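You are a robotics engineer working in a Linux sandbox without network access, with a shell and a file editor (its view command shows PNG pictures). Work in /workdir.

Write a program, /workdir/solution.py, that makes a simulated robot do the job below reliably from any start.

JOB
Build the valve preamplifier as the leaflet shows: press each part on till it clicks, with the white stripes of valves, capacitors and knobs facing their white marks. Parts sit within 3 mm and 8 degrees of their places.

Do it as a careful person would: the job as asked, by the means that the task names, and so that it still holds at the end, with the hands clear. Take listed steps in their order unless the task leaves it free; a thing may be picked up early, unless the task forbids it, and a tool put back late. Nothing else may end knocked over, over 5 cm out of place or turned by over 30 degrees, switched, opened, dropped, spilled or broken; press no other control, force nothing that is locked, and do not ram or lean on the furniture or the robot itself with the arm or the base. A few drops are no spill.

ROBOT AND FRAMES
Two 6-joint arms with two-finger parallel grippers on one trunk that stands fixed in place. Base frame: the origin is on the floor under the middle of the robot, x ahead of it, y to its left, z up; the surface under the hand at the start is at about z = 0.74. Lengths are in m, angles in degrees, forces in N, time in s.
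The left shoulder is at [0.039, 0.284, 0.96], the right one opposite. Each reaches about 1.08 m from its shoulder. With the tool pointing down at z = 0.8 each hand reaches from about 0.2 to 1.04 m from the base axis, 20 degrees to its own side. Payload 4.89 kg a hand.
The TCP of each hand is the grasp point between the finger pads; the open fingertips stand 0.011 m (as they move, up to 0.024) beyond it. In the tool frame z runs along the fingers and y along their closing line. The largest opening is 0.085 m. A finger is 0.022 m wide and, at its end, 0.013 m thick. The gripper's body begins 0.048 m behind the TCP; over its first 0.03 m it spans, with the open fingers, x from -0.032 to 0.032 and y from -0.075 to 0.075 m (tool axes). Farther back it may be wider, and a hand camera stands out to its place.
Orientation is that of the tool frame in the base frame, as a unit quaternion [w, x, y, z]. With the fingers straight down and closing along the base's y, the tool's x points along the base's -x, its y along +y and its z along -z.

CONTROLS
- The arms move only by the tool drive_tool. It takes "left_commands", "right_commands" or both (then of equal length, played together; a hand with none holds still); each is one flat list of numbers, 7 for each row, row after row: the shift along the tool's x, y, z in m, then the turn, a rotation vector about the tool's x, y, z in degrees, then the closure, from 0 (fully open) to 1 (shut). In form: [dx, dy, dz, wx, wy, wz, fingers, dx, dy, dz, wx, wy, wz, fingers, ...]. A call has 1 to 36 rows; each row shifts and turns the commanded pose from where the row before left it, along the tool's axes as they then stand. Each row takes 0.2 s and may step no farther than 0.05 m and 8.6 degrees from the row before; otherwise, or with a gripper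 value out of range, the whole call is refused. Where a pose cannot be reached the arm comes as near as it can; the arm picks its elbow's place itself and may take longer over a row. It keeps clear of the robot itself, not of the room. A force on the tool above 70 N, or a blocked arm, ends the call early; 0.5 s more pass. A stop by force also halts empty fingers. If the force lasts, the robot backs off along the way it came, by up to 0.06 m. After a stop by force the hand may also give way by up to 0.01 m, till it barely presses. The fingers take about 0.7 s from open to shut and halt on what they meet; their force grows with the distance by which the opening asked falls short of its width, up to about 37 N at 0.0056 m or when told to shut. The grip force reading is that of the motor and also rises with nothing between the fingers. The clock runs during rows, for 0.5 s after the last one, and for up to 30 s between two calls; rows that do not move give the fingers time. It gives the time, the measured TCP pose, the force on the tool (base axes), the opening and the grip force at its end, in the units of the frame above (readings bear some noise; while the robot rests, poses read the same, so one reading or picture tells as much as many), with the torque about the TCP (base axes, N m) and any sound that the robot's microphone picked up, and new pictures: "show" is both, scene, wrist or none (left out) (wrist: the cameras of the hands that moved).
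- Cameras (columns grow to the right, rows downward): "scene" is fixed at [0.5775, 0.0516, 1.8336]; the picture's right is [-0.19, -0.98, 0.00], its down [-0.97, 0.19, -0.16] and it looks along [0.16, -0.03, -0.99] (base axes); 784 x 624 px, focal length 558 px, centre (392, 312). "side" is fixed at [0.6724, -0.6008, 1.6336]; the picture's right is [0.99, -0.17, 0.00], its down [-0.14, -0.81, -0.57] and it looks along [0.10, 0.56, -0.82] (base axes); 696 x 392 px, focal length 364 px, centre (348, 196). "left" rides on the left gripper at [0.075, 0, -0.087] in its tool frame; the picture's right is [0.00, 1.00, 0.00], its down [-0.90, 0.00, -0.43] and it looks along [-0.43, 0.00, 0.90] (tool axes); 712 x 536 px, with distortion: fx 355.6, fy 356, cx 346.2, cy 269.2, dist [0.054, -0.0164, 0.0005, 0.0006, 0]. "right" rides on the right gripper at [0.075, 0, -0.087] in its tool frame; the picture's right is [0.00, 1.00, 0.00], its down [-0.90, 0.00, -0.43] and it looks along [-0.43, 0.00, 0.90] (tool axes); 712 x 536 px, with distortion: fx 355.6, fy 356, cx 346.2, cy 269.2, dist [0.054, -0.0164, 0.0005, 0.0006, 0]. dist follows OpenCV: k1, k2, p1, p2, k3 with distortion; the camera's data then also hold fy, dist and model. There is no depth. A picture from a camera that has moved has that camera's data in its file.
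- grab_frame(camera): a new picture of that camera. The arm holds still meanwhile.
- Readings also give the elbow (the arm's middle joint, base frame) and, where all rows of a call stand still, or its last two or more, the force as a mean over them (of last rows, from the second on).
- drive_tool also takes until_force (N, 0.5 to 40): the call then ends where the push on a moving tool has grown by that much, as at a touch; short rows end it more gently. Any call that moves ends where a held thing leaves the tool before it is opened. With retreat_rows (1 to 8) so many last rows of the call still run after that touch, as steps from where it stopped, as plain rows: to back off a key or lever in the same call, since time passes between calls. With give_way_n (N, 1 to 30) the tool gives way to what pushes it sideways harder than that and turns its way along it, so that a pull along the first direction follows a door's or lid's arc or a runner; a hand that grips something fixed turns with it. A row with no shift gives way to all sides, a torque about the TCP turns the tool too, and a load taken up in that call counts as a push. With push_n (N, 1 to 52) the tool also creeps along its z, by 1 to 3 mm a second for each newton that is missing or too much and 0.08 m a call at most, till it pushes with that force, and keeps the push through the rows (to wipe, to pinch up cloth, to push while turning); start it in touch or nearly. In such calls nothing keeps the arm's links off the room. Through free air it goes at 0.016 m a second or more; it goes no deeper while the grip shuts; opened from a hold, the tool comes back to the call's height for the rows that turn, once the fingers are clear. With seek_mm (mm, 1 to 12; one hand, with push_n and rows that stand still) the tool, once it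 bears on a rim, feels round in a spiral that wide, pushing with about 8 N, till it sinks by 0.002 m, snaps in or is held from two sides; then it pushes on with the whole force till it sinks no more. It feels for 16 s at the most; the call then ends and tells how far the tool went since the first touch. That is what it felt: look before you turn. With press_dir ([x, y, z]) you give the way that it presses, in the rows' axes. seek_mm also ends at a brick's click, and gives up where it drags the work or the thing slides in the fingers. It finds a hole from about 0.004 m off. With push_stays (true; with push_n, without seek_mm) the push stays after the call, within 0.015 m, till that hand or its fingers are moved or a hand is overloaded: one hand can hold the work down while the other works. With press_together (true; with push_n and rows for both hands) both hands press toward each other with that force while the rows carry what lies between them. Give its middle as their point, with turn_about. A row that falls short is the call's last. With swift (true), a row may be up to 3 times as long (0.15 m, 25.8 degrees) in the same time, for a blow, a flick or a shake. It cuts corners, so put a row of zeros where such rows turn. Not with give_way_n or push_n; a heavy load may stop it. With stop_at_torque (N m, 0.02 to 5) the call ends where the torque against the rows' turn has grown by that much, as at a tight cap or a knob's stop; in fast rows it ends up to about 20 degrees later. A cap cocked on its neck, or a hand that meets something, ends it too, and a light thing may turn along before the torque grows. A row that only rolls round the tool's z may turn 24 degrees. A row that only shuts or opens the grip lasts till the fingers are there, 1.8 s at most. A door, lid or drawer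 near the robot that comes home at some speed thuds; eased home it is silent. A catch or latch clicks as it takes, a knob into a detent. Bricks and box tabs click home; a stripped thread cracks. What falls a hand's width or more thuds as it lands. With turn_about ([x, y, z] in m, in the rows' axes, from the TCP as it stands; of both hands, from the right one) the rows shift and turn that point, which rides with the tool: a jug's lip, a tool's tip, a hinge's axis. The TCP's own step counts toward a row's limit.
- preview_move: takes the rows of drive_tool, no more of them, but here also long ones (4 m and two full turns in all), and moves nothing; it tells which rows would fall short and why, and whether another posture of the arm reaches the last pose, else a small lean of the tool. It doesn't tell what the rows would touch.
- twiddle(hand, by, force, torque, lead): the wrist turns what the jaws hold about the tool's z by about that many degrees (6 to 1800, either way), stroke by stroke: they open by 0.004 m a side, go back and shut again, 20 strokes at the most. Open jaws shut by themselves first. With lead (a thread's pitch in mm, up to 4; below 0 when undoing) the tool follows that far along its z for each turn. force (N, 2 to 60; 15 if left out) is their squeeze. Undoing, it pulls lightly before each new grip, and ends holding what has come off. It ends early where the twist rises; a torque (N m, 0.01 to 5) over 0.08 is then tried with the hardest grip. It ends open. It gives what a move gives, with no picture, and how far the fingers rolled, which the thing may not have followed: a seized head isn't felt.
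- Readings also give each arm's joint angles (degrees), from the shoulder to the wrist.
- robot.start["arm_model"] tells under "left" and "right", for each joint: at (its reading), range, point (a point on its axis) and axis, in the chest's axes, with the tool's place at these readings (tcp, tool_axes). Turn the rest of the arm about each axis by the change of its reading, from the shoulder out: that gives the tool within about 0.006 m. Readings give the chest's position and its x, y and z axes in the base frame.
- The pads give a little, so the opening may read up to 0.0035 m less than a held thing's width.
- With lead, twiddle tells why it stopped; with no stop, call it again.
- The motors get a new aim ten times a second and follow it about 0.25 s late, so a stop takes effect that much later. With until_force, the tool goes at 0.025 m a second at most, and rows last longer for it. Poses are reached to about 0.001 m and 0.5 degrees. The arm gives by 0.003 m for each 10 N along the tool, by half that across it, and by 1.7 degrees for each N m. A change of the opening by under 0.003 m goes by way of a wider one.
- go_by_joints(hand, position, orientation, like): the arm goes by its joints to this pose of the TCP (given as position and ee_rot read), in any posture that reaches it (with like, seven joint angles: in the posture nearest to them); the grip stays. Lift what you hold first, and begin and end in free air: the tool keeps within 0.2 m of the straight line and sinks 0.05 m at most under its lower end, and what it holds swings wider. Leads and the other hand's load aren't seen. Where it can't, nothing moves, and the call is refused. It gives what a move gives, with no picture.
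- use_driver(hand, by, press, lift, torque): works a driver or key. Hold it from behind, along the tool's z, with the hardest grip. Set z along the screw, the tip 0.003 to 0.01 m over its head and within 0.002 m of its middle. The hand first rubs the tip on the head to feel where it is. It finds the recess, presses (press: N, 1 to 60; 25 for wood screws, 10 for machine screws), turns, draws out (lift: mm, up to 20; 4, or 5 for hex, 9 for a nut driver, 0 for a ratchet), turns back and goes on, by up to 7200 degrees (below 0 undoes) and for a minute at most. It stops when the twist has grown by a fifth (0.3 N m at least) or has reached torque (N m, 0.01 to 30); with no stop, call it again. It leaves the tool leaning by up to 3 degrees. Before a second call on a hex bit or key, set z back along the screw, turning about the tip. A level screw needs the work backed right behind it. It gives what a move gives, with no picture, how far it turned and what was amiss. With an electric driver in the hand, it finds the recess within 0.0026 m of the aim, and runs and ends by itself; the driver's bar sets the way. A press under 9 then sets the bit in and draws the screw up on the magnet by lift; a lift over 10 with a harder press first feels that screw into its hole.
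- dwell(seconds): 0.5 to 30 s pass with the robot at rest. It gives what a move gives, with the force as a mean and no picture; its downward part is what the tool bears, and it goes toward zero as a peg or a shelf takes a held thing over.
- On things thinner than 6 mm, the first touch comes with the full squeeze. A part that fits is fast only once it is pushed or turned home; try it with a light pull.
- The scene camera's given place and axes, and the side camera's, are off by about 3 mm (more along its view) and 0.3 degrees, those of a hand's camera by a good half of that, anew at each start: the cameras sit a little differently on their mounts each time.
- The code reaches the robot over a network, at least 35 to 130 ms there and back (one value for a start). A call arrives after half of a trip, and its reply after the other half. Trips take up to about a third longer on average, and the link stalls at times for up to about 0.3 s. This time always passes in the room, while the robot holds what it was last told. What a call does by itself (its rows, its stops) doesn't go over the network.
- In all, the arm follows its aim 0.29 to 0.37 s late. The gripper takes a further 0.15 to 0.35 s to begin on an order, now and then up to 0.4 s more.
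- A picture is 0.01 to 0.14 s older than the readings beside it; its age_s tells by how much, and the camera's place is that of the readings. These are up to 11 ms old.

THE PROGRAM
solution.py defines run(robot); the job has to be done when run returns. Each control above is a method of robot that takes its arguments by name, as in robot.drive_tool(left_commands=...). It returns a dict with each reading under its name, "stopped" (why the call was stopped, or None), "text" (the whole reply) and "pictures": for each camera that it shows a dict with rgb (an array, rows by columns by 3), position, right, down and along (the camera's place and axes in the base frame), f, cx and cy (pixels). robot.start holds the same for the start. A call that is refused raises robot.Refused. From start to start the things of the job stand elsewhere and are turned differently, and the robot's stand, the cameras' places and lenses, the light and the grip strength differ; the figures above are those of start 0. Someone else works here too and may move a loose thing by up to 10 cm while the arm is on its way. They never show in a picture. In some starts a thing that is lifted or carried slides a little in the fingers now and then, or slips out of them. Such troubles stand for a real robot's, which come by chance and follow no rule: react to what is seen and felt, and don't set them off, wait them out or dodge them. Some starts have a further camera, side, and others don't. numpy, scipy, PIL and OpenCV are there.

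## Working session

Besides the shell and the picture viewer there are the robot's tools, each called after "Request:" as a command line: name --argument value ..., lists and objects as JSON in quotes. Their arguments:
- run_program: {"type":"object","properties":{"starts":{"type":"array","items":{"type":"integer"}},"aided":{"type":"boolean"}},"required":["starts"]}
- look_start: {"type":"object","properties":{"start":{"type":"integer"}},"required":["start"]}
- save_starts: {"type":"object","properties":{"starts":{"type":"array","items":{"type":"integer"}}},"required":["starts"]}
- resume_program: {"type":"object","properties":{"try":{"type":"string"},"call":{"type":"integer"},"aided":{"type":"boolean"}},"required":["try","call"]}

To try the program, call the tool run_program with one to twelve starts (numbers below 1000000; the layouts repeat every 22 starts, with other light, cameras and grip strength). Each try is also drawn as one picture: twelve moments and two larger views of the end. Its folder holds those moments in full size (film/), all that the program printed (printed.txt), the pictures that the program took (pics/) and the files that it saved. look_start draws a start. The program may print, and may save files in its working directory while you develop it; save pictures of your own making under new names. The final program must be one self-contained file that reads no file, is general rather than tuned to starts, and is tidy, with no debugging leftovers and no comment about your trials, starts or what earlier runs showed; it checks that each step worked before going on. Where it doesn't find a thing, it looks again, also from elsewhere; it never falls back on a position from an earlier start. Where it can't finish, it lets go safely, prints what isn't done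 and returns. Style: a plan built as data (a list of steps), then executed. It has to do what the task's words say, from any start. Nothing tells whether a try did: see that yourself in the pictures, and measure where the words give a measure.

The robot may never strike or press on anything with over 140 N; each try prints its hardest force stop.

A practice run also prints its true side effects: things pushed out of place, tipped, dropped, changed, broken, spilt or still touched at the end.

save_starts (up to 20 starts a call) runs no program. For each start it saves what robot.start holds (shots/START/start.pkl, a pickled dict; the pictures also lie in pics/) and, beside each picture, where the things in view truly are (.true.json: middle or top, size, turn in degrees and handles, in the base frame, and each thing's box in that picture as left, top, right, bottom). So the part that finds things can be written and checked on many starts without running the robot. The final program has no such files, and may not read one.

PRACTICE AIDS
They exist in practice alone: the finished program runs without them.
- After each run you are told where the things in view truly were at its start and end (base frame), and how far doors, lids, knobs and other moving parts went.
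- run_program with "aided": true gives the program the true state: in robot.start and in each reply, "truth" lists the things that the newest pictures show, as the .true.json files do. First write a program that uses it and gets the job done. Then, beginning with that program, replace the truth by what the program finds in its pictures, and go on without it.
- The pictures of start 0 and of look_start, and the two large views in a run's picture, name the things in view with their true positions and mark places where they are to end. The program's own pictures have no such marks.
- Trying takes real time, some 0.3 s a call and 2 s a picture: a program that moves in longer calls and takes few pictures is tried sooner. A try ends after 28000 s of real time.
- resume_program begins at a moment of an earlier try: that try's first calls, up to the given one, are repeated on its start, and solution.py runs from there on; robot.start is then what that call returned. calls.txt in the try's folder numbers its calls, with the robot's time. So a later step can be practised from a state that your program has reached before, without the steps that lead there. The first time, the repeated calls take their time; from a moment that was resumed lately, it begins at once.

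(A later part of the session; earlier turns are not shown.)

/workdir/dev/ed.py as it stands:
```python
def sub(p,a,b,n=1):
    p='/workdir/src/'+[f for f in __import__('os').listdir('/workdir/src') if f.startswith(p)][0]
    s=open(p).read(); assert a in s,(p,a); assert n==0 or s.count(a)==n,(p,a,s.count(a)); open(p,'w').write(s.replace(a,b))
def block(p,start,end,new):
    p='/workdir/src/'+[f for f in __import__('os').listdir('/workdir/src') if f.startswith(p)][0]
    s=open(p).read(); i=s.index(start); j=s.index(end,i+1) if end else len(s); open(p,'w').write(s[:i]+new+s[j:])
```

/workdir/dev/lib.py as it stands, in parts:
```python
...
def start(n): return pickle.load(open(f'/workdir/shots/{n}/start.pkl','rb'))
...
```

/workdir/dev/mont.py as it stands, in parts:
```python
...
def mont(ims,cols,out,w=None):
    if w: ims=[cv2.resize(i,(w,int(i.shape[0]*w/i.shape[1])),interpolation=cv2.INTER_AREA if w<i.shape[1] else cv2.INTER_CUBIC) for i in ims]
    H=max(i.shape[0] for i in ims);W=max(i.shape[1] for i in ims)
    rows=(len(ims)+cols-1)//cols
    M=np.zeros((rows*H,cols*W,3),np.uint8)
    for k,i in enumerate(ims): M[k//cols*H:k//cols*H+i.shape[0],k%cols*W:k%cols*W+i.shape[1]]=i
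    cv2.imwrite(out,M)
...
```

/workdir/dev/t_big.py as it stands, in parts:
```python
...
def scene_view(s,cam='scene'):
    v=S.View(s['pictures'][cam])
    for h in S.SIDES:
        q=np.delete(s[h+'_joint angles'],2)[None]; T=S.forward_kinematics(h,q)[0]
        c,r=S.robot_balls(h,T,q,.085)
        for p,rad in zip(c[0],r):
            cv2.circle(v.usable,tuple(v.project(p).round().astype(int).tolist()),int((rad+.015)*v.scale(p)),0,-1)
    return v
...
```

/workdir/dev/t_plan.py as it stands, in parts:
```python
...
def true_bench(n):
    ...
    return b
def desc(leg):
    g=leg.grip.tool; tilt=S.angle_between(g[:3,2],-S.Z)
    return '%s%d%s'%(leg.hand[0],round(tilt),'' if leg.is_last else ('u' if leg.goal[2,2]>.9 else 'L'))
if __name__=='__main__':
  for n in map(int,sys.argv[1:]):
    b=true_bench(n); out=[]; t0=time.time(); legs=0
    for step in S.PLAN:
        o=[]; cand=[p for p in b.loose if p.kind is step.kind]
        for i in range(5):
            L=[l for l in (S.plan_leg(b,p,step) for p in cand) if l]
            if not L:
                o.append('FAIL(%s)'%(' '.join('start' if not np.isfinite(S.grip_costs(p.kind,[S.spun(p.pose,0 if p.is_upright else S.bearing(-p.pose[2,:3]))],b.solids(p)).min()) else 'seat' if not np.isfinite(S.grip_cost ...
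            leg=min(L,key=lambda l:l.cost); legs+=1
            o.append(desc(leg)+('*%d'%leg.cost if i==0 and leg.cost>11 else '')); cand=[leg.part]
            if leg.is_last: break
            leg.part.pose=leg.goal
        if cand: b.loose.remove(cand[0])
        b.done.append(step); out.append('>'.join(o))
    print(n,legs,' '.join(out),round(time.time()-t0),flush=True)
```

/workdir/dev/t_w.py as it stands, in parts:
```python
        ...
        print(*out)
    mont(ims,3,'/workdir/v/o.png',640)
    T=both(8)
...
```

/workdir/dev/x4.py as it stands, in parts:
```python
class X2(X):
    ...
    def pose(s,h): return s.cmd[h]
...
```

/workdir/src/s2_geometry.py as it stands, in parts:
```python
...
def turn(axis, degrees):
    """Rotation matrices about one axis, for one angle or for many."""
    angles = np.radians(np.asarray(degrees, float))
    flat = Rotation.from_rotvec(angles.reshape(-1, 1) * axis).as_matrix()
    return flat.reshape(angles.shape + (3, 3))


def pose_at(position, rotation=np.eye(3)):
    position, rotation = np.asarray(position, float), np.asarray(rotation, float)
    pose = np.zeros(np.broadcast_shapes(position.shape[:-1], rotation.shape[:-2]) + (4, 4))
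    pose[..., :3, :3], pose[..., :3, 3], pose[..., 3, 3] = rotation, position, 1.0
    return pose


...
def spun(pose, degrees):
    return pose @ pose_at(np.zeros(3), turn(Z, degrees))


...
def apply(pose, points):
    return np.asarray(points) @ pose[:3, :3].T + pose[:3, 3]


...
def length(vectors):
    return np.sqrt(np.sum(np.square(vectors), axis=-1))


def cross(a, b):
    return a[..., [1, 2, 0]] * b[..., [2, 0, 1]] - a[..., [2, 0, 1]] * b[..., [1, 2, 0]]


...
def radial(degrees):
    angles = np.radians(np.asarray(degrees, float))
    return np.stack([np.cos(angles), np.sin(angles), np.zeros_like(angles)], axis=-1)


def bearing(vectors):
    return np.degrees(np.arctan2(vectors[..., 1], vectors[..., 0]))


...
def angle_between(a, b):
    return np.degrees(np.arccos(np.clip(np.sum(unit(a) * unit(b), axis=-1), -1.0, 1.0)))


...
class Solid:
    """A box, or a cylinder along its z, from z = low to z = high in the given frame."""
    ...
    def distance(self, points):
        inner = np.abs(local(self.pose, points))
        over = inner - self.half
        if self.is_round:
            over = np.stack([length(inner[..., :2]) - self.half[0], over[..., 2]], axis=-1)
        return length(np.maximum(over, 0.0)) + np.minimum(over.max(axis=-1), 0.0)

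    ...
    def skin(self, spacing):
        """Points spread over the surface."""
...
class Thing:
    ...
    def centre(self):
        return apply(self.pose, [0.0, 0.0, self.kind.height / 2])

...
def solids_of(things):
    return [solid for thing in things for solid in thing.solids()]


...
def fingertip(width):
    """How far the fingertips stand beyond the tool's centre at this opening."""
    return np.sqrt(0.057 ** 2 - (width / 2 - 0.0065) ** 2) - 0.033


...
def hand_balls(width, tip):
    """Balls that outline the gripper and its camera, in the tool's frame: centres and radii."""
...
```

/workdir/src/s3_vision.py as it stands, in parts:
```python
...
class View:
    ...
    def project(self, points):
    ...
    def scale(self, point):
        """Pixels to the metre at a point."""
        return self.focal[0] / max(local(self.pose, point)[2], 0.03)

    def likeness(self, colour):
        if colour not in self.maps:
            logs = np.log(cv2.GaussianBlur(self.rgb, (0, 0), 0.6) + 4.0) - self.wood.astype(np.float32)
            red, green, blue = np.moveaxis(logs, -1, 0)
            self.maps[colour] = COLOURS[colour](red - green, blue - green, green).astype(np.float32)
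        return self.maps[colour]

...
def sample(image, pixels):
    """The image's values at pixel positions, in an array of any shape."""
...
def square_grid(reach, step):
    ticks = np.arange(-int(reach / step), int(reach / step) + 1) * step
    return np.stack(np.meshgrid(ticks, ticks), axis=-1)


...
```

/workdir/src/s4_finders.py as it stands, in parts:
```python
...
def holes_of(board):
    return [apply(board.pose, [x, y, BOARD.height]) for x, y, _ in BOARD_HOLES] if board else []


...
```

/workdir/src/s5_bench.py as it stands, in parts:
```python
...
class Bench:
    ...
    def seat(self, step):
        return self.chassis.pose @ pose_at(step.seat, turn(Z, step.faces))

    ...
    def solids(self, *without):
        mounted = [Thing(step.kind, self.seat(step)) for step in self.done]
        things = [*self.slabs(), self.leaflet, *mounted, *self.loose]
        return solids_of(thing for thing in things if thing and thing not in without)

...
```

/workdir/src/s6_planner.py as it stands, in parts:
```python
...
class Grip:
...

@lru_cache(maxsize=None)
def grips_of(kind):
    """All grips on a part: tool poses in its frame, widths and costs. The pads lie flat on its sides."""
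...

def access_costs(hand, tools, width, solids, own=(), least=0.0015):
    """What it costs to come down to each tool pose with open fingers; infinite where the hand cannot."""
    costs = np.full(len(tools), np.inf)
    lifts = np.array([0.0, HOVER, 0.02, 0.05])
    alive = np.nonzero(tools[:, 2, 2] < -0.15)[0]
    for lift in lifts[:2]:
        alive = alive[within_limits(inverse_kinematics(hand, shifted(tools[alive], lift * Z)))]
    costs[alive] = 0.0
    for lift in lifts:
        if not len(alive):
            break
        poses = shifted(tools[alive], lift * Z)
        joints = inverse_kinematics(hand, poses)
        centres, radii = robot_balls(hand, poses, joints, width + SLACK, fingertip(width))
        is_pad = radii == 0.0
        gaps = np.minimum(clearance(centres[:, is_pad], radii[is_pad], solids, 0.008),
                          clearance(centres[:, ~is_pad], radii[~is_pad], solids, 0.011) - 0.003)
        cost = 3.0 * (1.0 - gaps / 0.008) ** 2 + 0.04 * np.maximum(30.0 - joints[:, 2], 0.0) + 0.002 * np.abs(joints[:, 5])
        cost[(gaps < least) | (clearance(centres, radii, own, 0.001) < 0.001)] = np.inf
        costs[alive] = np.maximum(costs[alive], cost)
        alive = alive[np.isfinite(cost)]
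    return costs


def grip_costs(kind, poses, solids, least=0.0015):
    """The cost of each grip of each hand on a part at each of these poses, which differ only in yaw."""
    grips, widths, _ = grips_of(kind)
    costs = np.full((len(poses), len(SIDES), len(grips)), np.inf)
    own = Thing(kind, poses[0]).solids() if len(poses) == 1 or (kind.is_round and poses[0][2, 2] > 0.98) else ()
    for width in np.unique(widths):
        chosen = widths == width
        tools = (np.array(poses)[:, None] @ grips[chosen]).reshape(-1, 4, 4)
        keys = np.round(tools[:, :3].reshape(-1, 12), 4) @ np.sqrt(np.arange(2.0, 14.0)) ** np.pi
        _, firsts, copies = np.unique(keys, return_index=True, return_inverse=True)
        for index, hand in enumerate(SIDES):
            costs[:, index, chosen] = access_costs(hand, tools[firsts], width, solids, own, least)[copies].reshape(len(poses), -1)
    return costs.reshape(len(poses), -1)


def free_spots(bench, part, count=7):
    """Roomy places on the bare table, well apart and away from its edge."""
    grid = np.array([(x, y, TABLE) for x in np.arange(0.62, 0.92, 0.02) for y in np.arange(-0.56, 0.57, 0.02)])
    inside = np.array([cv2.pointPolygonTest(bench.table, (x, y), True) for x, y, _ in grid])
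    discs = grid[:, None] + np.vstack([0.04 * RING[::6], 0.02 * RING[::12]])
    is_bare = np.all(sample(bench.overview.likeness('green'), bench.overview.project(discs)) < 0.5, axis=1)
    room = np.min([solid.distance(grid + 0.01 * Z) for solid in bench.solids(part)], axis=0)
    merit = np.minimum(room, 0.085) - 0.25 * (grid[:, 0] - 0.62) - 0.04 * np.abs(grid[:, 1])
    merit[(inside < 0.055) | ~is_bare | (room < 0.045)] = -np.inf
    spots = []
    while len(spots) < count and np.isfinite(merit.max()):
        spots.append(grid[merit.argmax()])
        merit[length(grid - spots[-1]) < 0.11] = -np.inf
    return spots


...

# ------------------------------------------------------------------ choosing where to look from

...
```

```bash
sort -n /tmp/a.txt /tmp/b.txt | tail -8; cd /workdir/dev && python3 - <<'E'
from t_plan import *
ims=[]
for n,k in ((1,S.BLACK_KNOB),(2,S.CAPACITOR),(4,S.RED_KNOB),(6,S.VALVE),(9,S.CAPACITOR),(13,S.CAPACITOR),(14,S.CAPACITOR),(19,S.CAPACITOR),(20,S.CAPACITOR),(16,S.CAPACITOR)):
    b=true_bench(n)
    for p in b.loose:
        if p.kind is k and not np.isfinite(S.grip_costs(p.kind,[S.spun(p.pose,0 if p.is_upright else S.bearing(-p.pose[2,:3]))],b.solids(p)).min()):
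            best=None
            for m in (n,n+22):
                if m<40:
                    v=scene_view(start(m)); sc=v.scale(p.centre)*S.sample(v.usable,v.project(p.centre)[None])[0]
                    if best is None or sc>best[0]: best=sc,v
            v=best[1]; g=S.square_grid(.09,.0006)
            P=p.centre+np.stack([-g[...,1],-g[...,0],0*g[...,0]],-1)
            im=S.sample(v.rgb,v.project(P))[...,::-1].astype(np.uint8).copy()
            sk=p.solids()[0].skin(.004)
            gaps={o.kind.name:round(1e3*min(s.distance(sk).min() for s in o.solids())) for o in [b.chassis,b.board]+b.loose if o is not p}
            print(n,k.name,p.centre.round(3),{a:g for a,g in gaps.items() if g<30})
            cv2.putText(im,str(n),(5,20),0,.7,(255,255,255),2); ims.append(im)
mont(ims,6,'/workdir/v/o.png')
E
```

```text
14 16 r15 l0 l15 r15 r15 r45 l0 FAIL(start) r45u>l0 l120L*19>r45u>l15 l0 r15 r0 r30 115
15 17 l15 l15 r15 l0 l30 r15 l30u>l0 l30 l45u>l0 l45u>l0 r0 r0 r15 r0 114
16 14 r15 r15 r30 r15 r15 r15 l30 l30u>r0 r60u>l15 FAIL(start) r0 FAIL(start) r0 r0 41
17 19 r15 l30 l30u>r0 r15 r15 r45 l30u>r30 l0 l60u>l45 l75u>l0 r15 r15 r0u>l30 r0 72
18 14 r15 r15 FAIL(start) r15 r15 r15 l60 FAIL(start) l60u>r15 l105L*14>l45u>r0 r0 FAIL(start) r0 r0 82
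19 15 r0 l15 l30u>r0 r0 r0 r0 l15 r0 l45u>r0 FAIL(start) r0 r15 r0 r0 36
20 13 l15 l15 r15 l15 l30 r30 l15 FAIL(start) l60u>l0 FAIL(start) l0 r0 l0 r30 40
21 16 l0 r0 r15 r0 r0 r15 l45 l15 l60u>l0 l45u>l15 r0 r15 r0 r45 101
2 capacitor [0.799 0.192 0.753] {'chassis': 4}
9 capacitor [1.009 0.141 0.753] {}
13 capacitor [ 1.029 -0.013  0.753] {}
19 capacitor [ 0.922 -0.001  0.753] {'chassis': 12}
20 capacitor [0.966 0.175 0.753] {'chassis': 16}
16 capacitor [ 0.972 -0.079  0.753] {'chassis': 25}
```

View /workdir/v/o.png

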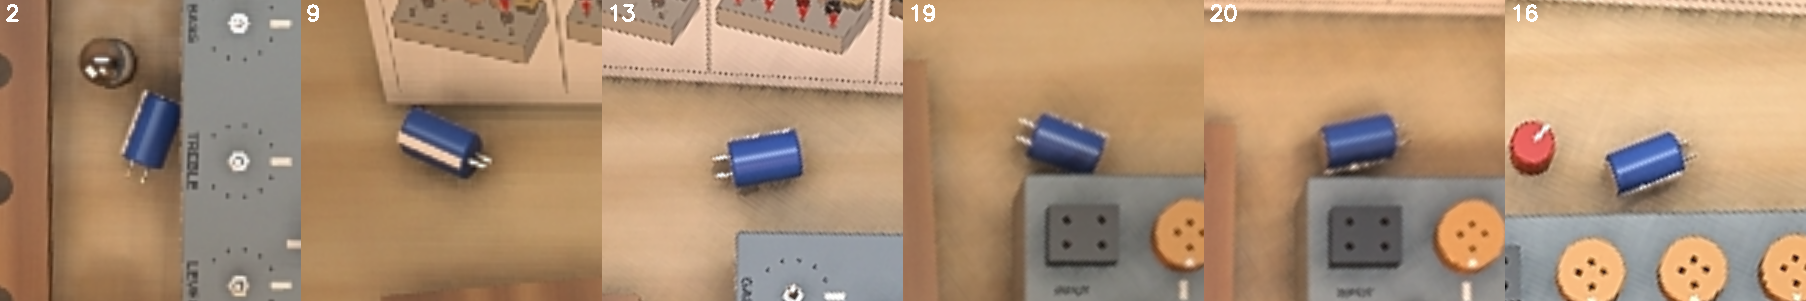

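```bash
cd /workdir/dev && python3 - <<'E'
from ed import *
block('s6','@lru_cache(maxsize=None)\ndef grips_of','def access_costs','''def side_grips(kind):
    """Grips across a part, with the pads flat on its sides: (tool pose in its frame, width, cost)."""
    azimuths = range(0, 360, 15 if kind.is_round else 90)
    for (height, depth, cost), azimuth, tilt in itertools.product(kind.grips, azimuths, range(-135, 136, 15)):
        width, rotation = 2 * kind.half[azimuth % 180 == 0], turn(Z, azimuth) @ DOWNWARD @ turn(Y, tilt)
        yield (pose_at(height * Z + (depth - fingertip(width)) * rotation[:, 2], rotation), width,
               cost + 0.5 * min(abs(tilt) / 45.0, 2.0) ** 2)


def end_grips(kind):
    """Grips on both ends of a lying part, for one that has no room at its sides."""
    width = kind.height + kind.pins
    for (depth, cost), lean, flip, aside in itertools.product(((0.008, 4.0), (0.005, 4.5), (0.002, 6.0)),
                                                              np.arange(-60.0, 61.0, 5.0), (1, -1), (-0.003, 0.0, 0.003)):
        rotation = np.stack([cross(flip * Z, radial(lean)), flip * Z, radial(lean)], axis=1)
        offset = rotation @ [aside, 0.0, depth - fingertip(width)]
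        yield pose_at((kind.height - width / 2) * Z + offset, rotation), width, cost + 200.0 * abs(aside)


@lru_cache(maxsize=None)
def grips_of(kind):
    """All grips that leave the part clear of the gripper's links, as arrays of tool poses, widths and costs."""
    body, grips = Solid(np.eye(4), kind.half, 0.0, kind.height, kind.is_round), []
    for tool, width, cost in itertools.chain(side_grips(kind), end_grips(kind) if kind is CAPACITOR else ()):
        centres, radii = hand_balls(round(width, 3), round(fingertip(width), 4))
        behind = centres[:, 2] < fingertip(width) - 0.040
        if np.min(body.distance(apply(tool, centres[behind])) - radii[behind]) > 0.0005:
            grips.append((tool, width, cost))
    return tuple(np.array(column) for column in zip(*grips))


''')
sub('s6',"def access_costs(hand, tools, width, solids, own=(), least=0.0015):","def access_costs(hand, tools, width, solids, own):")
sub('s6',"cost[(gaps < least) |","cost[(gaps < 0.0015) |")
sub('s6',"def grip_costs(kind, poses, solids, least=0.0015):","def grip_costs(kind, poses, solids):")
sub('s6',"width, solids, own, least)","width, solids, own)")
block('s6','def free_spots','# ------------------------------------------------------------------ choosing where','''def level_spin(part):
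    """The spin that makes a lying round part's y level, so that one of its grips is level too."""
    return bearing(-part.pose[2, :3]) if part.kind.is_round and abs(part.pose[2, 2]) < 0.98 else 0.0


def pick_costs(part, solids):
    return grip_costs(part.kind, [spun(part.pose, level_spin(part))], solids)[0] + np.tile(grips_of(part.kind)[2], len(SIDES))


def free_spots(bench, solids, count=8):
    """Roomy places on the bare table, well apart and away from its edge."""
    grid = np.array([(x, y, TABLE) for x in np.arange(0.62, 0.92, 0.02) for y in np.arange(-0.56, 0.57, 0.02)])
    inside = np.array([cv2.pointPolygonTest(bench.table, (x, y), True) for x, y, _ in grid])
    discs = bench.overview.project(grid[:, None] + np.vstack([0.045 * RING[::6], 0.02 * RING[::12]]))
    is_bare = (np.all(sample(bench.overview.likeness('green'), discs) < 0.5, axis=1)
               & np.all((discs > 0) & (discs < bench.overview.size), axis=(1, 2)))
    room = np.min([solid.distance(grid + 0.01 * Z) for solid in solids], axis=0)
    merit = np.minimum(room, 0.085) - 0.25 * (grid[:, 0] - 0.62) - 0.04 * np.abs(grid[:, 1])
    merit[(inside < 0.06) | ~is_bare | (room < 0.045)] = -np.inf
    spots = []
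    while len(spots) < count and np.isfinite(merit.max()):
        spots.append(grid[merit.argmax()])
        merit[length(grid - spots[-1]) < 0.11] = -np.inf
    return spots


def resting_places(bench, part, solids):
    """Groups of poses in which a part can be set down; those of a group differ only in yaw."""
    kind, yaws = part.kind, turn(Z, np.arange(0.0, 360.0, 15.0))
    spots = free_spots(bench, solids)
    if kind is CAPACITOR:
        feet = [hole for hole, (_, _, radius) in zip(holes_of(bench.board), BOARD_HOLES)
                if radius < kind.half[0] - 0.001 and all(solid.distance(hole + 0.026 * Z) > 0.02 for solid in solids)]
    else:
        feet = [spot + kind.pins * Z for spot in spots]
    groups = [pose_at(foot, yaws) for foot in feet]
    if not part.is_upright:
        lying = yaws @ turn(Y, 90.0)
        groups += [pose_at(spot + kind.half[0] * Z - lying[:, :, 2] * kind.height / 2, lying) for spot in spots]
    return groups


def plan_leg(bench, part, step, bound=np.inf, is_early=False):
    """The first carry of the cheapest route to the step's seat; None if there is none under the bound.

    A part that is moved early only goes to a place where the finished build would leave it in reach.
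    """
    kind, spin, solids = part.kind, level_spin(part), bench.solids(part)
    grips, widths, own_costs = grips_of(kind)
    own_costs, start = np.tile(own_costs, len(SIDES)), pick_costs(part, solids)
    if start.min() >= bound:
        return None
    seats = spun(bench.seat(step), [spin] if kind.is_marked else np.arange(0.0, 360.0, 15.0))
    seat_costs = grip_costs(kind, seats, solids)
    finish = seat_costs.min(axis=0)
    direct = finish if (part.knows_face or not kind.is_marked) and not is_early else np.full(len(start), np.inf)
    via, places, rests = np.full(len(start), np.inf), np.zeros((0, 4, 4)), np.zeros((0, len(start)))
    ideal = start.min() + REGRIP + np.min(own_costs + finish)
    if is_early:
        solids = solids + part.solids() + solids_of(Thing(later.kind, bench.seat(later)) for later in PLAN)
    for group in resting_places(bench, part, solids) if ideal < min(bound, np.min(start + direct)) else ():
        places, rests = np.concatenate([places, group]), np.vstack([rests, grip_costs(kind, group, solids)])
        extra = REGRIP + 2.0 * (places[:, 2, 2] < 0.9)
        if kind.is_marked and not part.knows_face:
            extra = extra + 0.7 * (1.0 + places[:, 0, 0])
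        for _ in range(3):
            totals = rests + (extra + np.min(rests + own_costs + np.minimum(finish, via), axis=1))[:, None]
            via = totals.min(axis=0)
        if np.min(start + via) < ideal + 1.5 + 0.01 * len(places):
            break
    costs = start + np.minimum(direct, via)
    best = np.argmin(costs)
    if costs[best] >= bound:
        return None
    hand, index = divmod(best, len(grips))
    is_last = direct[best] <= via[best]
    goal = seats[seat_costs[:, best].argmin()] if is_last else places[totals[:, best].argmin()]
    grip = Grip(spun(np.eye(4), spin) @ grips[index], widths[index])
    return Leg(part, list(SIDES)[hand], grip, spun(goal, -spin), is_last, costs[best])


def best_leg(bench, parts, step):
    best = None
    for part in sorted(parts, key=lambda part: (not part.is_upright, part.setbacks)):
        leg = plan_leg(bench, part, step, best.cost + 2.0 * (best.part.setbacks - part.setbacks) if best else np.inf)
        best = leg or best
    return best


def early_leg(bench, part):
    step = next(step for step in PLAN if step.kind is part.kind and step not in bench.done)
    return plan_leg(bench, part, step, is_early=True)


def shut_in_by(bench, step, chosen):
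    """The loose parts that would be much harder to grip with this step done."""
    newcomer = Thing(step.kind, bench.seat(step))
    for part in bench.loose:
        if part is not chosen and length(part.centre - newcomer.centre) < 0.25:
            solids = bench.solids(part, chosen)
            if pick_costs(part, solids + newcomer.solids()).min() > max(pick_costs(part, solids).min() + 1.5, 3.5):
                yield part


def in_the_way_of(bench, part):
    """The loose parts round one that cannot be gripped, the nearest first."""
    others = [other for other in bench.loose if other is not part and length(other.centre - part.centre) < 0.16]
    if not np.isfinite(pick_costs(part, bench.solids(part, *others)).min()):
        return []
    return sorted(others, key=lambda other: (pick_costs(part, bench.solids(part, other)).min(),
                                             length(other.centre - part.centre)))


''')
s=open('t_plan.py').read()
s=s[:s.index("def desc")]+'''def desc(leg):
    g=leg.grip.tool; tilt=S.angle_between(g[:3,2],-S.Z)
    return '%s%s%s'%(leg.hand[0],round(tilt) if abs(g[2,1])<.5 else 'E','' if leg.is_last else ('u' if leg.goal[2,2]>.9 else 'L'))
if __name__=='__main__':
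  for n in map(int,sys.argv[1:]):
    b=true_bench(n); out=[]; t0=time.time(); legs=0
    for step in S.PLAN:
        o=[]; cand=[p for p in b.loose if p.kind is step.kind]
        for i in range(7):
            leg=S.best_leg(b,cand,step)
            movers=[q for p in cand for q in S.in_the_way_of(b,p)] if not leg else S.shut_in_by(b,step,leg.part) if leg.is_last else []
            e=next(filter(None,(S.early_leg(b,q) for q in movers)),None)
            if e:
                o.append('[%s %s %.1f]'%(e.part.kind.name[:5],desc(e),S.pick_costs(e.part,b.solids(e.part)).min())); e.part.pose=e.goal; legs+=1; continue
            if not leg:
                o.append('FAIL(%s)'%(' '.join('start %s'%p.centre.round(2) if not np.isfinite(S.pick_costs(p,b.solids(p)).min()) else 'seat' if not np.isfinite(S.grip_costs(p.kind,[b.seat(step)],b.solids(p)).min()) else 'route' for p in cand))); break
            legs+=1
            o.append(desc(leg)+('*%d'%leg.cost if len(o)==0 and leg.cost>11 else '')); cand=[leg.part]
            if leg.is_last: break
            leg.part.pose=leg.goal
        if cand: b.loose.remove(cand[0])
        b.done.append(step); out.append('>'.join(o))
    print(n,legs,' '.join(x for x in out if len(x)>3),round(time.time()-t0),flush=True)
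'''
open('t_plan.py','w').write(s)
E
time (python3 t_plan.py 1 2 4 6 9 13 > /tmp/a.txt 2>&1 & python3 t_plan.py 14 16 18 19 20 > /tmp/b.txt 2>&1; wait; sort -n /tmp/a.txt /tmp/b.txt)
```

```text
1 18 [black r15u 0.6]>r15 l75u>l0 r120L*15>r45u>l0 96
2 18 l45u>r0 l75u>l30 lEL*21>l60u>l0 114
4 18 r15u>r0 [red k r15u 1.3]>r0 l75u>l0 l75u>r15 40
6 19 [valve l45u 1.8]>l15 [yello r30u 0.3]>l45 l45u>l0 l60u>l30 r30u>r0 40
9 17 r45u>r0 lEL*17>r45u>r30 86
13 16 l0u>r30 l30u>l0 l60u>l30 FAIL(start [ 1.03 -0.01  0.75]) 30
14 18 [yello r45u 0.4]>r15 r45u>l0 l120L*19>r45u>l15 104
16 16 [red k l30u 1.9]>r15 l30u>r0 r60u>l15 FAIL(start [ 0.97 -0.08  0.75]) 32
18 20 [yello r30u 0.2]>r15 [valve r45u 1.3]>r15 [red k r15u 0.7]>r0 l60u>r15 l105L*14>l60u>r15 117
19 15 l30u>r30 l45u>r0 FAIL(start [ 0.92 -0.    0.75]) 29
20 18 [yello l30u 1.6]>l15 [capac lEL 6.9]>l30 l45u>l0 l60u>l15 104
real	6m47.608s
user	12m2.517s
sys	0m58.656s
```

```bash
cd /workdir; wc -l src/*; cat src/s1_head.py src/s2_geometry.py
```

```text
   98 src/s1_head.py
  297 src/s2_geometry.py
  351 src/s3_vision.py
  244 src/s4_finders.py
  122 src/s5_bench.py
  310 src/s6_planner.py
 1422 total
"""Builds the valve preamplifier as its leaflet shows.

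PLAN lists the leaflet's steps. For each one the robot finds a loose part, looks at it
closely, plans a grip that suits both the part's place and its seat (by way of a resting
place where no single grip does), carries it over, presses it home and checks the result.

Poses are 4 x 4 matrices; lengths are in m, angles in degrees, forces in N. A part's frame
lies in the middle of its body's underside, with z up its axis and x toward its white stripe
or label. The chassis's frame lies on the table, with x to its right and y to its back.
"""
import itertools
from dataclasses import dataclass, field, replace
from functools import lru_cache

import cv2
import numpy as np
from scipy.optimize import least_squares
from scipy.spatial.transform import Rotation


# ------------------------------------------------------------------ the kit and the plan

@dataclass(frozen=True)
class Kind:
    name: str
    colour: str
    half: tuple            # half the body's size along x and y
    height: float
    pins: float = 0.0      # how far the pins stand out below the body
    entry: float = 0.0     # height over its seat at which it begins to engage
    grips: tuple = ()      # (height on the axis, depth behind the fingertips, cost)
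    is_round: bool = True
    is_marked: bool = True
    second_colour: str = 'grey'


VALVE = Kind('valve', 'dark', (0.015, 0.015), 0.070, 0.011, 0.011,
             ((0.017, 0.009, 0.0), (0.042, 0.015, 0.3), (0.030, 0.004, 1.5)))
SHIELD = Kind('shield', 'copper', (0.0218, 0.0218), 0.068, 0.0, 0.0135,
              ((0.054, 0.014, 0.0), (0.061, 0.008, 0.5), (0.034, 0.010, 1.5)),
              is_marked=False, second_colour='shade')
INPUT = Kind('green transformer', 'green', (0.0187, 0.0227), 0.058, 0.011, 0.011,
             ((0.037, 0.015, 0.0), (0.048, 0.010, 0.5), (0.029, 0.008, 1.0)), is_round=False)
OUTPUT = replace(INPUT, name='yellow transformer', colour='yellow')
CAPACITOR = Kind('capacitor', 'blue', (0.0132, 0.0132), 0.042, 0.011, 0.011,
                 ((0.026, 0.015, 0.0), (0.030, 0.008, 0.7), (0.024, 0.003, 1.5), (0.021, 0.0, 2.0)))
BLACK_KNOB = Kind('black knob', 'dark', (0.017, 0.017), 0.020, 0.0, 0.012,
                  ((0.014, 0.009, 0.0), (0.0165, 0.008, 0.3), (0.013, 0.002, 1.5)))
RED_KNOB = replace(BLACK_KNOB, name='red knob', colour='red', half=(0.013, 0.013))
KINDS = (CAPACITOR, INPUT, OUTPUT, RED_KNOB, SHIELD, BLACK_KNOB, VALVE)

CHASSIS = Kind('chassis', 'steel', (0.150, 0.090), 0.055, is_round=False)
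BOARD = Kind('board', 'teak', (0.138, 0.068), 0.016, is_round=False)
LEAFLET = Kind('leaflet', 'paper', (0.210, 0.149), 0.004, is_round=False)
LEAFLET_LEAN = 60.0

DECK, SOCKET_TOP = CHASSIS.height, 0.0685
BACK_ROW, MIDDLE_ROW, FRONT_ROW = 0.0521, -0.0039, -0.0557
FRONT, BACK = -90.0, 90.0
BOARD_HOLES = ((-0.1052, 0.036, 0.009), (-0.0348, 0.036, 0.009), (0.0451, 0.036, 0.0145),
               (-0.1052, -0.036, 0.011), (-0.0348, -0.036, 0.011), (0.0355, -0.036, 0.011),
               (0.1085, -0.036, 0.0145))


@dataclass(frozen=True)
class Step:
    name: str
    kind: Kind
    seat: tuple            # where the part's frame ends, in the chassis's frame
    faces: float           # where its stripe or label then points
    after: str = ''        # a step that this one would make impossible


PLAN = [
    Step('valve V2', VALVE, (0.0, BACK_ROW, SOCKET_TOP), FRONT),
    Step('valve V1', VALVE, (-0.058, BACK_ROW, SOCKET_TOP), FRONT),
    Step('valve V3', VALVE, (0.058, BACK_ROW, SOCKET_TOP), FRONT),
    Step('shield V2', SHIELD, (0.0, BACK_ROW, DECK), FRONT, after='valve V2'),
    Step('shield V1', SHIELD, (-0.058, BACK_ROW, DECK), FRONT, after='valve V1'),
    Step('shield V3', SHIELD, (0.058, BACK_ROW, DECK), FRONT, after='valve V3'),
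    Step('transformer INPUT', INPUT, (-0.118, BACK_ROW, SOCKET_TOP), FRONT),
    Step('transformer OUTPUT', OUTPUT, (0.118, BACK_ROW, SOCKET_TOP), FRONT),
    Step('left capacitor', CAPACITOR, (-0.088, MIDDLE_ROW, SOCKET_TOP), FRONT),
    Step('right capacitor', CAPACITOR, (0.088, MIDDLE_ROW, SOCKET_TOP), FRONT),
    Step('knob BASS', RED_KNOB, (-0.040, FRONT_ROW, DECK + 0.002), BACK),
    Step('knob TREBLE', RED_KNOB, (0.040, FRONT_ROW, DECK + 0.002), BACK),
    Step('knob GAIN', BLACK_KNOB, (-0.112, FRONT_ROW, DECK + 0.002), BACK),
    Step('knob LEVEL', BLACK_KNOB, (0.112, FRONT_ROW, DECK + 0.002), BACK),
]

TABLE = 0.74
X, Y, Z = np.eye(3)


class Setback(Exception):
    """Something did not go as planned; the robot takes stock and tries again."""


# ------------------------------------------------------------------ poses and solids

def turn(axis, degrees):
    """Rotation matrices about one axis, for one angle or for many."""
    angles = np.radians(np.asarray(degrees, float))
    flat = Rotation.from_rotvec(angles.reshape(-1, 1) * axis).as_matrix()
    return flat.reshape(angles.shape + (3, 3))


def pose_at(position, rotation=np.eye(3)):
    position, rotation = np.asarray(position, float), np.asarray(rotation, float)
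    pose = np.zeros(np.broadcast_shapes(position.shape[:-1], rotation.shape[:-2]) + (4, 4))
    pose[..., :3, :3], pose[..., :3, 3], pose[..., 3, 3] = rotation, position, 1.0
    return pose


def shifted(pose, offset):
    return pose_at(pose[..., :3, 3] + offset, pose[..., :3, :3])


def spun(pose, degrees):
    return pose @ pose_at(np.zeros(3), turn(Z, degrees))


def twisted(pose, twist, pivot):
    """The pose turned about a pivot by twist[3:] (radians) and shifted by twist[:3]."""
    rotation = Rotation.from_rotvec(twist[3:]).as_matrix()
    return pose_at(pivot + twist[:3] - rotation @ pivot, rotation) @ pose


def apply(pose, points):
    return np.asarray(points) @ pose[:3, :3].T + pose[:3, 3]


def local(pose, points):
    return (np.asarray(points) - pose[:3, 3]) @ pose[:3, :3]


def inverse(pose):
    return np.linalg.inv(pose)


def length(vectors):
    return np.sqrt(np.sum(np.square(vectors), axis=-1))


def cross(a, b):
    return a[..., [1, 2, 0]] * b[..., [2, 0, 1]] - a[..., [2, 0, 1]] * b[..., [1, 2, 0]]


def unit(vectors):
    return vectors / (length(vectors)[..., None] + 1e-12)


def radial(degrees):
    angles = np.radians(np.asarray(degrees, float))
    return np.stack([np.cos(angles), np.sin(angles), np.zeros_like(angles)], axis=-1)


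def bearing(vectors):
    return np.degrees(np.arctan2(vectors[..., 1], vectors[..., 0]))


def wrapped(degrees):
    return (degrees + 180.0) % 360.0 - 180.0


def angle_between(a, b):
    return np.degrees(np.arccos(np.clip(np.sum(unit(a) * unit(b), axis=-1), -1.0, 1.0)))


def difference(a, b):
    """Distance and angle between two poses."""
    angle = Rotation.from_matrix(a[:3, :3].T @ b[:3, :3]).magnitude()
    return length(a[:3, 3] - b[:3, 3]), np.degrees(angle)


def ramp(value, low, high):
    return np.clip((value - low) / (high - low), 0.0, 1.0)


class Solid:
    """A box, or a cylinder along its z, from z = low to z = high in the given frame."""

    def __init__(self, frame, half, low, high, is_round=False):
        self.pose = frame @ pose_at([0.0, 0.0, (low + high) / 2])
        self.half = np.array([*half, (high - low) / 2])
        self.is_round = is_round
        self.centre = self.pose[:3, 3]
        self.extent = np.abs(self.pose[:3, :3]) @ self.half

    def distance(self, points):
        inner = np.abs(local(self.pose, points))
        over = inner - self.half
        if self.is_round:
            over = np.stack([length(inner[..., :2]) - self.half[0], over[..., 2]], axis=-1)
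        return length(np.maximum(over, 0.0)) + np.minimum(over.max(axis=-1), 0.0)

    def hides(self, eye, points):
        """Which points lie behind this solid, seen from the eye."""
        start = local(self.pose, eye)
        way = local(self.pose, points) - start + 1e-12
        near, far = (-self.half - start) / way, (self.half - start) / way
        enter, leave = np.minimum(near, far), np.maximum(near, far)
        if self.is_round:
            a, b = np.sum(way[..., :2] ** 2, axis=-1), way[..., :2] @ start[:2]
            root = np.sqrt(np.maximum(b * b - a * (start[:2] @ start[:2] - self.half[0] ** 2), 0.0))
            enter[..., :2], leave[..., :2] = ((-b - root) / a)[..., None], ((-b + root) / a)[..., None]
        enter, leave = enter.max(axis=-1), leave.min(axis=-1)
        return (enter < leave) & (leave > 0.0) & (enter < 1.0 - 0.002 / length(way))

    def corners(self):
        return apply(self.pose, np.array(list(itertools.product((-1, 1), repeat=3))) * self.half)

    def skin(self, spacing):
        """Points spread over the surface."""
        ticks = [np.linspace(-1, 1, int(np.ceil(2 * half / spacing)) + 1) for half in self.half]
        grid = np.array(list(itertools.product(*ticks)))
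        grid = grid[np.abs(grid).max(axis=1) == 1]
        if self.is_round:
            grid[:, :2] = unit(grid[:, :2]) * np.abs(grid[:, :2]).max(axis=1, keepdims=True)
        return apply(self.pose, grid * self.half)


@dataclass(eq=False)
class Thing:
    kind: Kind
    pose: np.ndarray
    seen_from: float = np.inf      # distance of the look that gave the pose
    knows_top: bool = False        # which end is its top
    knows_face: bool = False       # which way its stripe or label points
    blank_sides: list = field(default_factory=list)   # directions from which no stripe showed
    setbacks: int = 0

    @property
    def centre(self):
        return apply(self.pose, [0.0, 0.0, self.kind.height / 2])

    @property
    def is_upright(self):
        return self.pose[2, 2] > 0.98

    def solids(self):
        kind = self.kind
        solids = [Solid(self.pose, kind.half, 0.0, kind.height, kind.is_round)]
        if kind.pins:
            solids.append(Solid(self.pose, (0.008, 0.008), -kind.pins, 0.0, True))
        if kind is CHASSIS:
            halves = {VALVE: (0.0195, 0.0195), INPUT: (0.023, 0.017), OUTPUT: (0.023, 0.017),
                      CAPACITOR: (0.0135, 0.0135), RED_KNOB: (0.004, 0.004), BLACK_KNOB: (0.004, 0.004)}
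            solids += [Solid(self.pose @ pose_at([*step.seat[:2], 0.0]), halves[step.kind], DECK,
                             SOCKET_TOP, step.kind.is_round) for step in PLAN if step.kind in halves]
        return solids


def solids_of(things):
    return [solid for thing in things for solid in thing.solids()]


def clearance(points, radii, solids, enough=0.03):
    """For each set of balls (sets x balls x 3), its least distance to the table and the solids."""
    gaps = np.minimum(points[..., 2] - radii - TABLE, enough)
    low, high = (points - radii[:, None]).min(axis=(0, 1)), (points + radii[:, None]).max(axis=(0, 1))
    reach = radii + enough
    x, y, z = (np.ascontiguousarray(points[..., axis]) for axis in range(3))
    for solid in solids:
        centre, extent = solid.centre, solid.extent
        if np.any(centre + extent + enough < low) or np.any(centre - extent - enough > high):
            continue
        near = np.nonzero((z < centre[2] + extent[2] + reach) & (np.abs(x - centre[0]) < extent[0] + reach)
                          & (np.abs(y - centre[1]) < extent[1] + reach))
        gaps[near] = np.minimum(gaps[near], solid.distance(points[near]) - radii[near[1]])
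    return gaps.min(axis=1)


# ------------------------------------------------------------------ the arms and the grippers

SIDES = {'left': 1.0, 'right': -1.0}
UPPER_ARM, FOREARM, WRIST, FLANGE, SIDESTEP = 0.425, 0.392, 0.100, 0.242, 0.134
JOINT_LOW = np.array([-100.0, -60.0, 12.0, -40.0, 22.0, -170.0])
JOINT_HIGH = np.array([70.0, 100.0, 150.0, 255.0, 158.0, 170.0])
FULL_OPENING = 0.0853
CAMERA_SEAT, CAMERA_AXIS = np.array([0.075, 0.0, -0.087]), np.array([-0.4307, 0.0, 0.9025])
DOWNWARD = np.diag([1.0, -1.0, -1.0])


def shoulder(hand):
    return np.array([0.06, 0.42 * SIDES[hand], 0.96])


def forward_kinematics(hand, joints):
    """Tool poses for sets of six joint angles, and the corners of the arm from the elbow out."""
    side, joints = SIDES[hand], np.asarray(joints, float)
    swing, lift, bend, pitch, sway, roll = np.moveaxis(joints, -1, 0)
    ahead, across = radial(-side * swing), radial(90.0 - side * swing)

    def mix(degrees, first, second):
        angles = np.radians(degrees)[..., None]
        return np.cos(angles) * first + np.sin(angles) * second

    elbow = shoulder(hand) + UPPER_ARM * mix(lift, Z, ahead)
    forearm_end = elbow + FOREARM * mix(lift + bend, Z, ahead)
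    link = mix(lift + bend - pitch + 90.0, Z, ahead)
    knee = forearm_end - side * SIDESTEP * across
    wrist = knee + WRIST * link
    along = mix(sway, -side * across, cross(across, link))
    sideways = mix(-side * roll, -link, cross(link, along))
    rotation = np.stack([sideways, cross(along, sideways), along], axis=-1)
    return pose_at(wrist + FLANGE * along, rotation), np.stack([elbow, forearm_end, knee, wrist], axis=-2)


def inverse_kinematics(hand, poses):
    """Joint angles with the elbow up and the wrist unflipped; out of reach, the elbow's is zero."""
    side, along = SIDES[hand], poses[..., :3, 2]
    wrist = poses[..., :3, 3] - FLANGE * along - shoulder(hand)
    heading = bearing(wrist) + np.degrees(np.arcsin(np.clip(side * SIDESTEP / length(wrist[..., :2]), -1, 1)))
    ahead, across = radial(heading), radial(heading + 90.0)
    link = unit(cross(along, across))
    end = wrist - WRIST * link
    out, up = np.sum(end * ahead, axis=-1), end[..., 2]
    cosine = (out ** 2 + up ** 2 - UPPER_ARM ** 2 - FOREARM ** 2) / (2 * UPPER_ARM * FOREARM)
    bend = np.arccos(np.clip(cosine, -1.0, 1.0))
    lift = np.arctan2(out, up) - np.arctan2(FOREARM * np.sin(bend), UPPER_ARM + FOREARM * np.cos(bend))
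    pitch = lift + bend - np.arctan2(-link[..., 2], np.sum(link * ahead, axis=-1))
    sway = np.radians(angle_between(along, -side * across))
    sideways = poses[..., :3, 0]
    roll = -side * np.arctan2(np.sum(sideways * cross(link, along), axis=-1), -np.sum(sideways * link, axis=-1))
    return np.degrees(np.stack([-side * np.radians(heading), lift, bend, pitch, sway, roll], axis=-1))


def within_limits(joints):
    return np.all((joints >= JOINT_LOW) & (joints <= JOINT_HIGH), axis=-1)


def fingertip(width):
    """How far the fingertips stand beyond the tool's centre at this opening."""
    return np.sqrt(0.057 ** 2 - (width / 2 - 0.0065) ** 2) - 0.033


def finger_solids(tool, width, tip):
    """Pad, back, knuckle, horn and inner link of both fingers."""
    solids = []
    for side in (-1.0, 1.0):
        for half_x, inner, outer, low, high in ((0.011, 0.0, 0.007, -0.0375, 0.0),
                                                (0.0075, 0.007, 0.0145, -0.038, -0.006),
                                                (0.0165, 0.001, 0.015, -0.051, -0.035),
                                                (0.014, 0.015, 0.033, -0.060, -0.043)):
            frame = tool @ pose_at([0.0, side * (width + inner + outer) / 2, tip])
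            solids.append(Solid(frame, (half_x, (outer - inner) / 2), low, high))
        root, end = np.array([0.0, side * 0.014, -0.080]), np.array([0.0, side * (width / 2 + 0.007), tip - 0.047])
        along = unit(end - root)
        frame = tool @ pose_at(root, np.stack([X, cross(along, X), along], axis=1))
        solids.append(Solid(frame, (0.0195, 0.0065), 0.0, length(end - root)))
    return solids


def gripper_solids(tool, width):
    """What of the gripper stands in its own camera's sight."""
    horns = [Solid(tool @ pose_at([0.0, side * (0.052 + 0.15 * width), 0.0]), (0.016, 0.014), -0.09, -0.03) for side in (-1, 1)]
    return [*finger_solids(tool, width, fingertip(width) + 0.001), *horns, Solid(tool, (0.034, 0.040), -0.075, -0.058)]


@lru_cache(maxsize=None)
def hand_balls(width, tip):
    """Balls that outline the gripper and its camera, in the tool's frame: centres and radii."""
    fingers = finger_solids(np.eye(4), width, tip)
    skin = np.vstack([solid.skin(0.008 if index % 5 < 2 else 0.015) for index, solid in enumerate(fingers)])
    skin = skin[np.min([solid.distance(skin) for solid in fingers], axis=0) > -0.001]
    balls = [(*point, 0.0) for point in skin]
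    for side in (-1.0, 1.0):
        balls += [(x, side * (0.070 - 0.0015 * n), -0.041 - 0.012 * n, 0.008)
                  for x in (-0.005, 0.005) for n in range(5)]
        balls += [(x, side * y, -0.060, 0.012) for x in (-0.010, 0.010) for y in (0.006, 0.018)]
        balls += [(x, side * 0.022, -0.080, 0.022) for x in (-0.012, 0.012)]
        balls += [(-0.043, side * 0.004, z, 0.017) for z in (-0.096, -0.112)]
    balls += [(0.0, 0.0, z, 0.041) for z in np.arange(-0.115, -0.29, -0.025)]
    balls += [(0.082, 0.0, -0.101, 0.023), (0.055, 0.0, -0.117, 0.012)]
    balls = np.array(balls)
    return balls[:, :3], balls[:, 3]


def arm_balls(hand, joints):
    """Balls along the forearm and the wrist, in the base frame: centres and radii."""
    corners = forward_kinematics(hand, joints)[1]
    shares = [(0, share) for share in np.linspace(0.0, 1.0, 7)] + [(1, -0.3), (1, 0.5), (1, 1.0), (2, -0.3), (2, 1.1)]
    centres = [corners[..., n, :] * (1 - share) + corners[..., n + 1, :] * share for n, share in shares]
    return np.stack(centres, axis=-2), np.full(len(shares), 0.055)


def robot_balls(hand, tools, joints, width, tip=None):
    """Balls round the whole arm for each of the tool poses."""
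    centres, radii = hand_balls(round(width, 3), round(fingertip(width) if tip is None else tip, 4))
    arm_centres, arm_radii = arm_balls(hand, joints)
    centres = centres @ np.swapaxes(tools[:, :3, :3], 1, 2) + tools[:, None, :3, 3]
    return np.concatenate([centres, arm_centres], axis=1), np.concatenate([radii, arm_radii])
```

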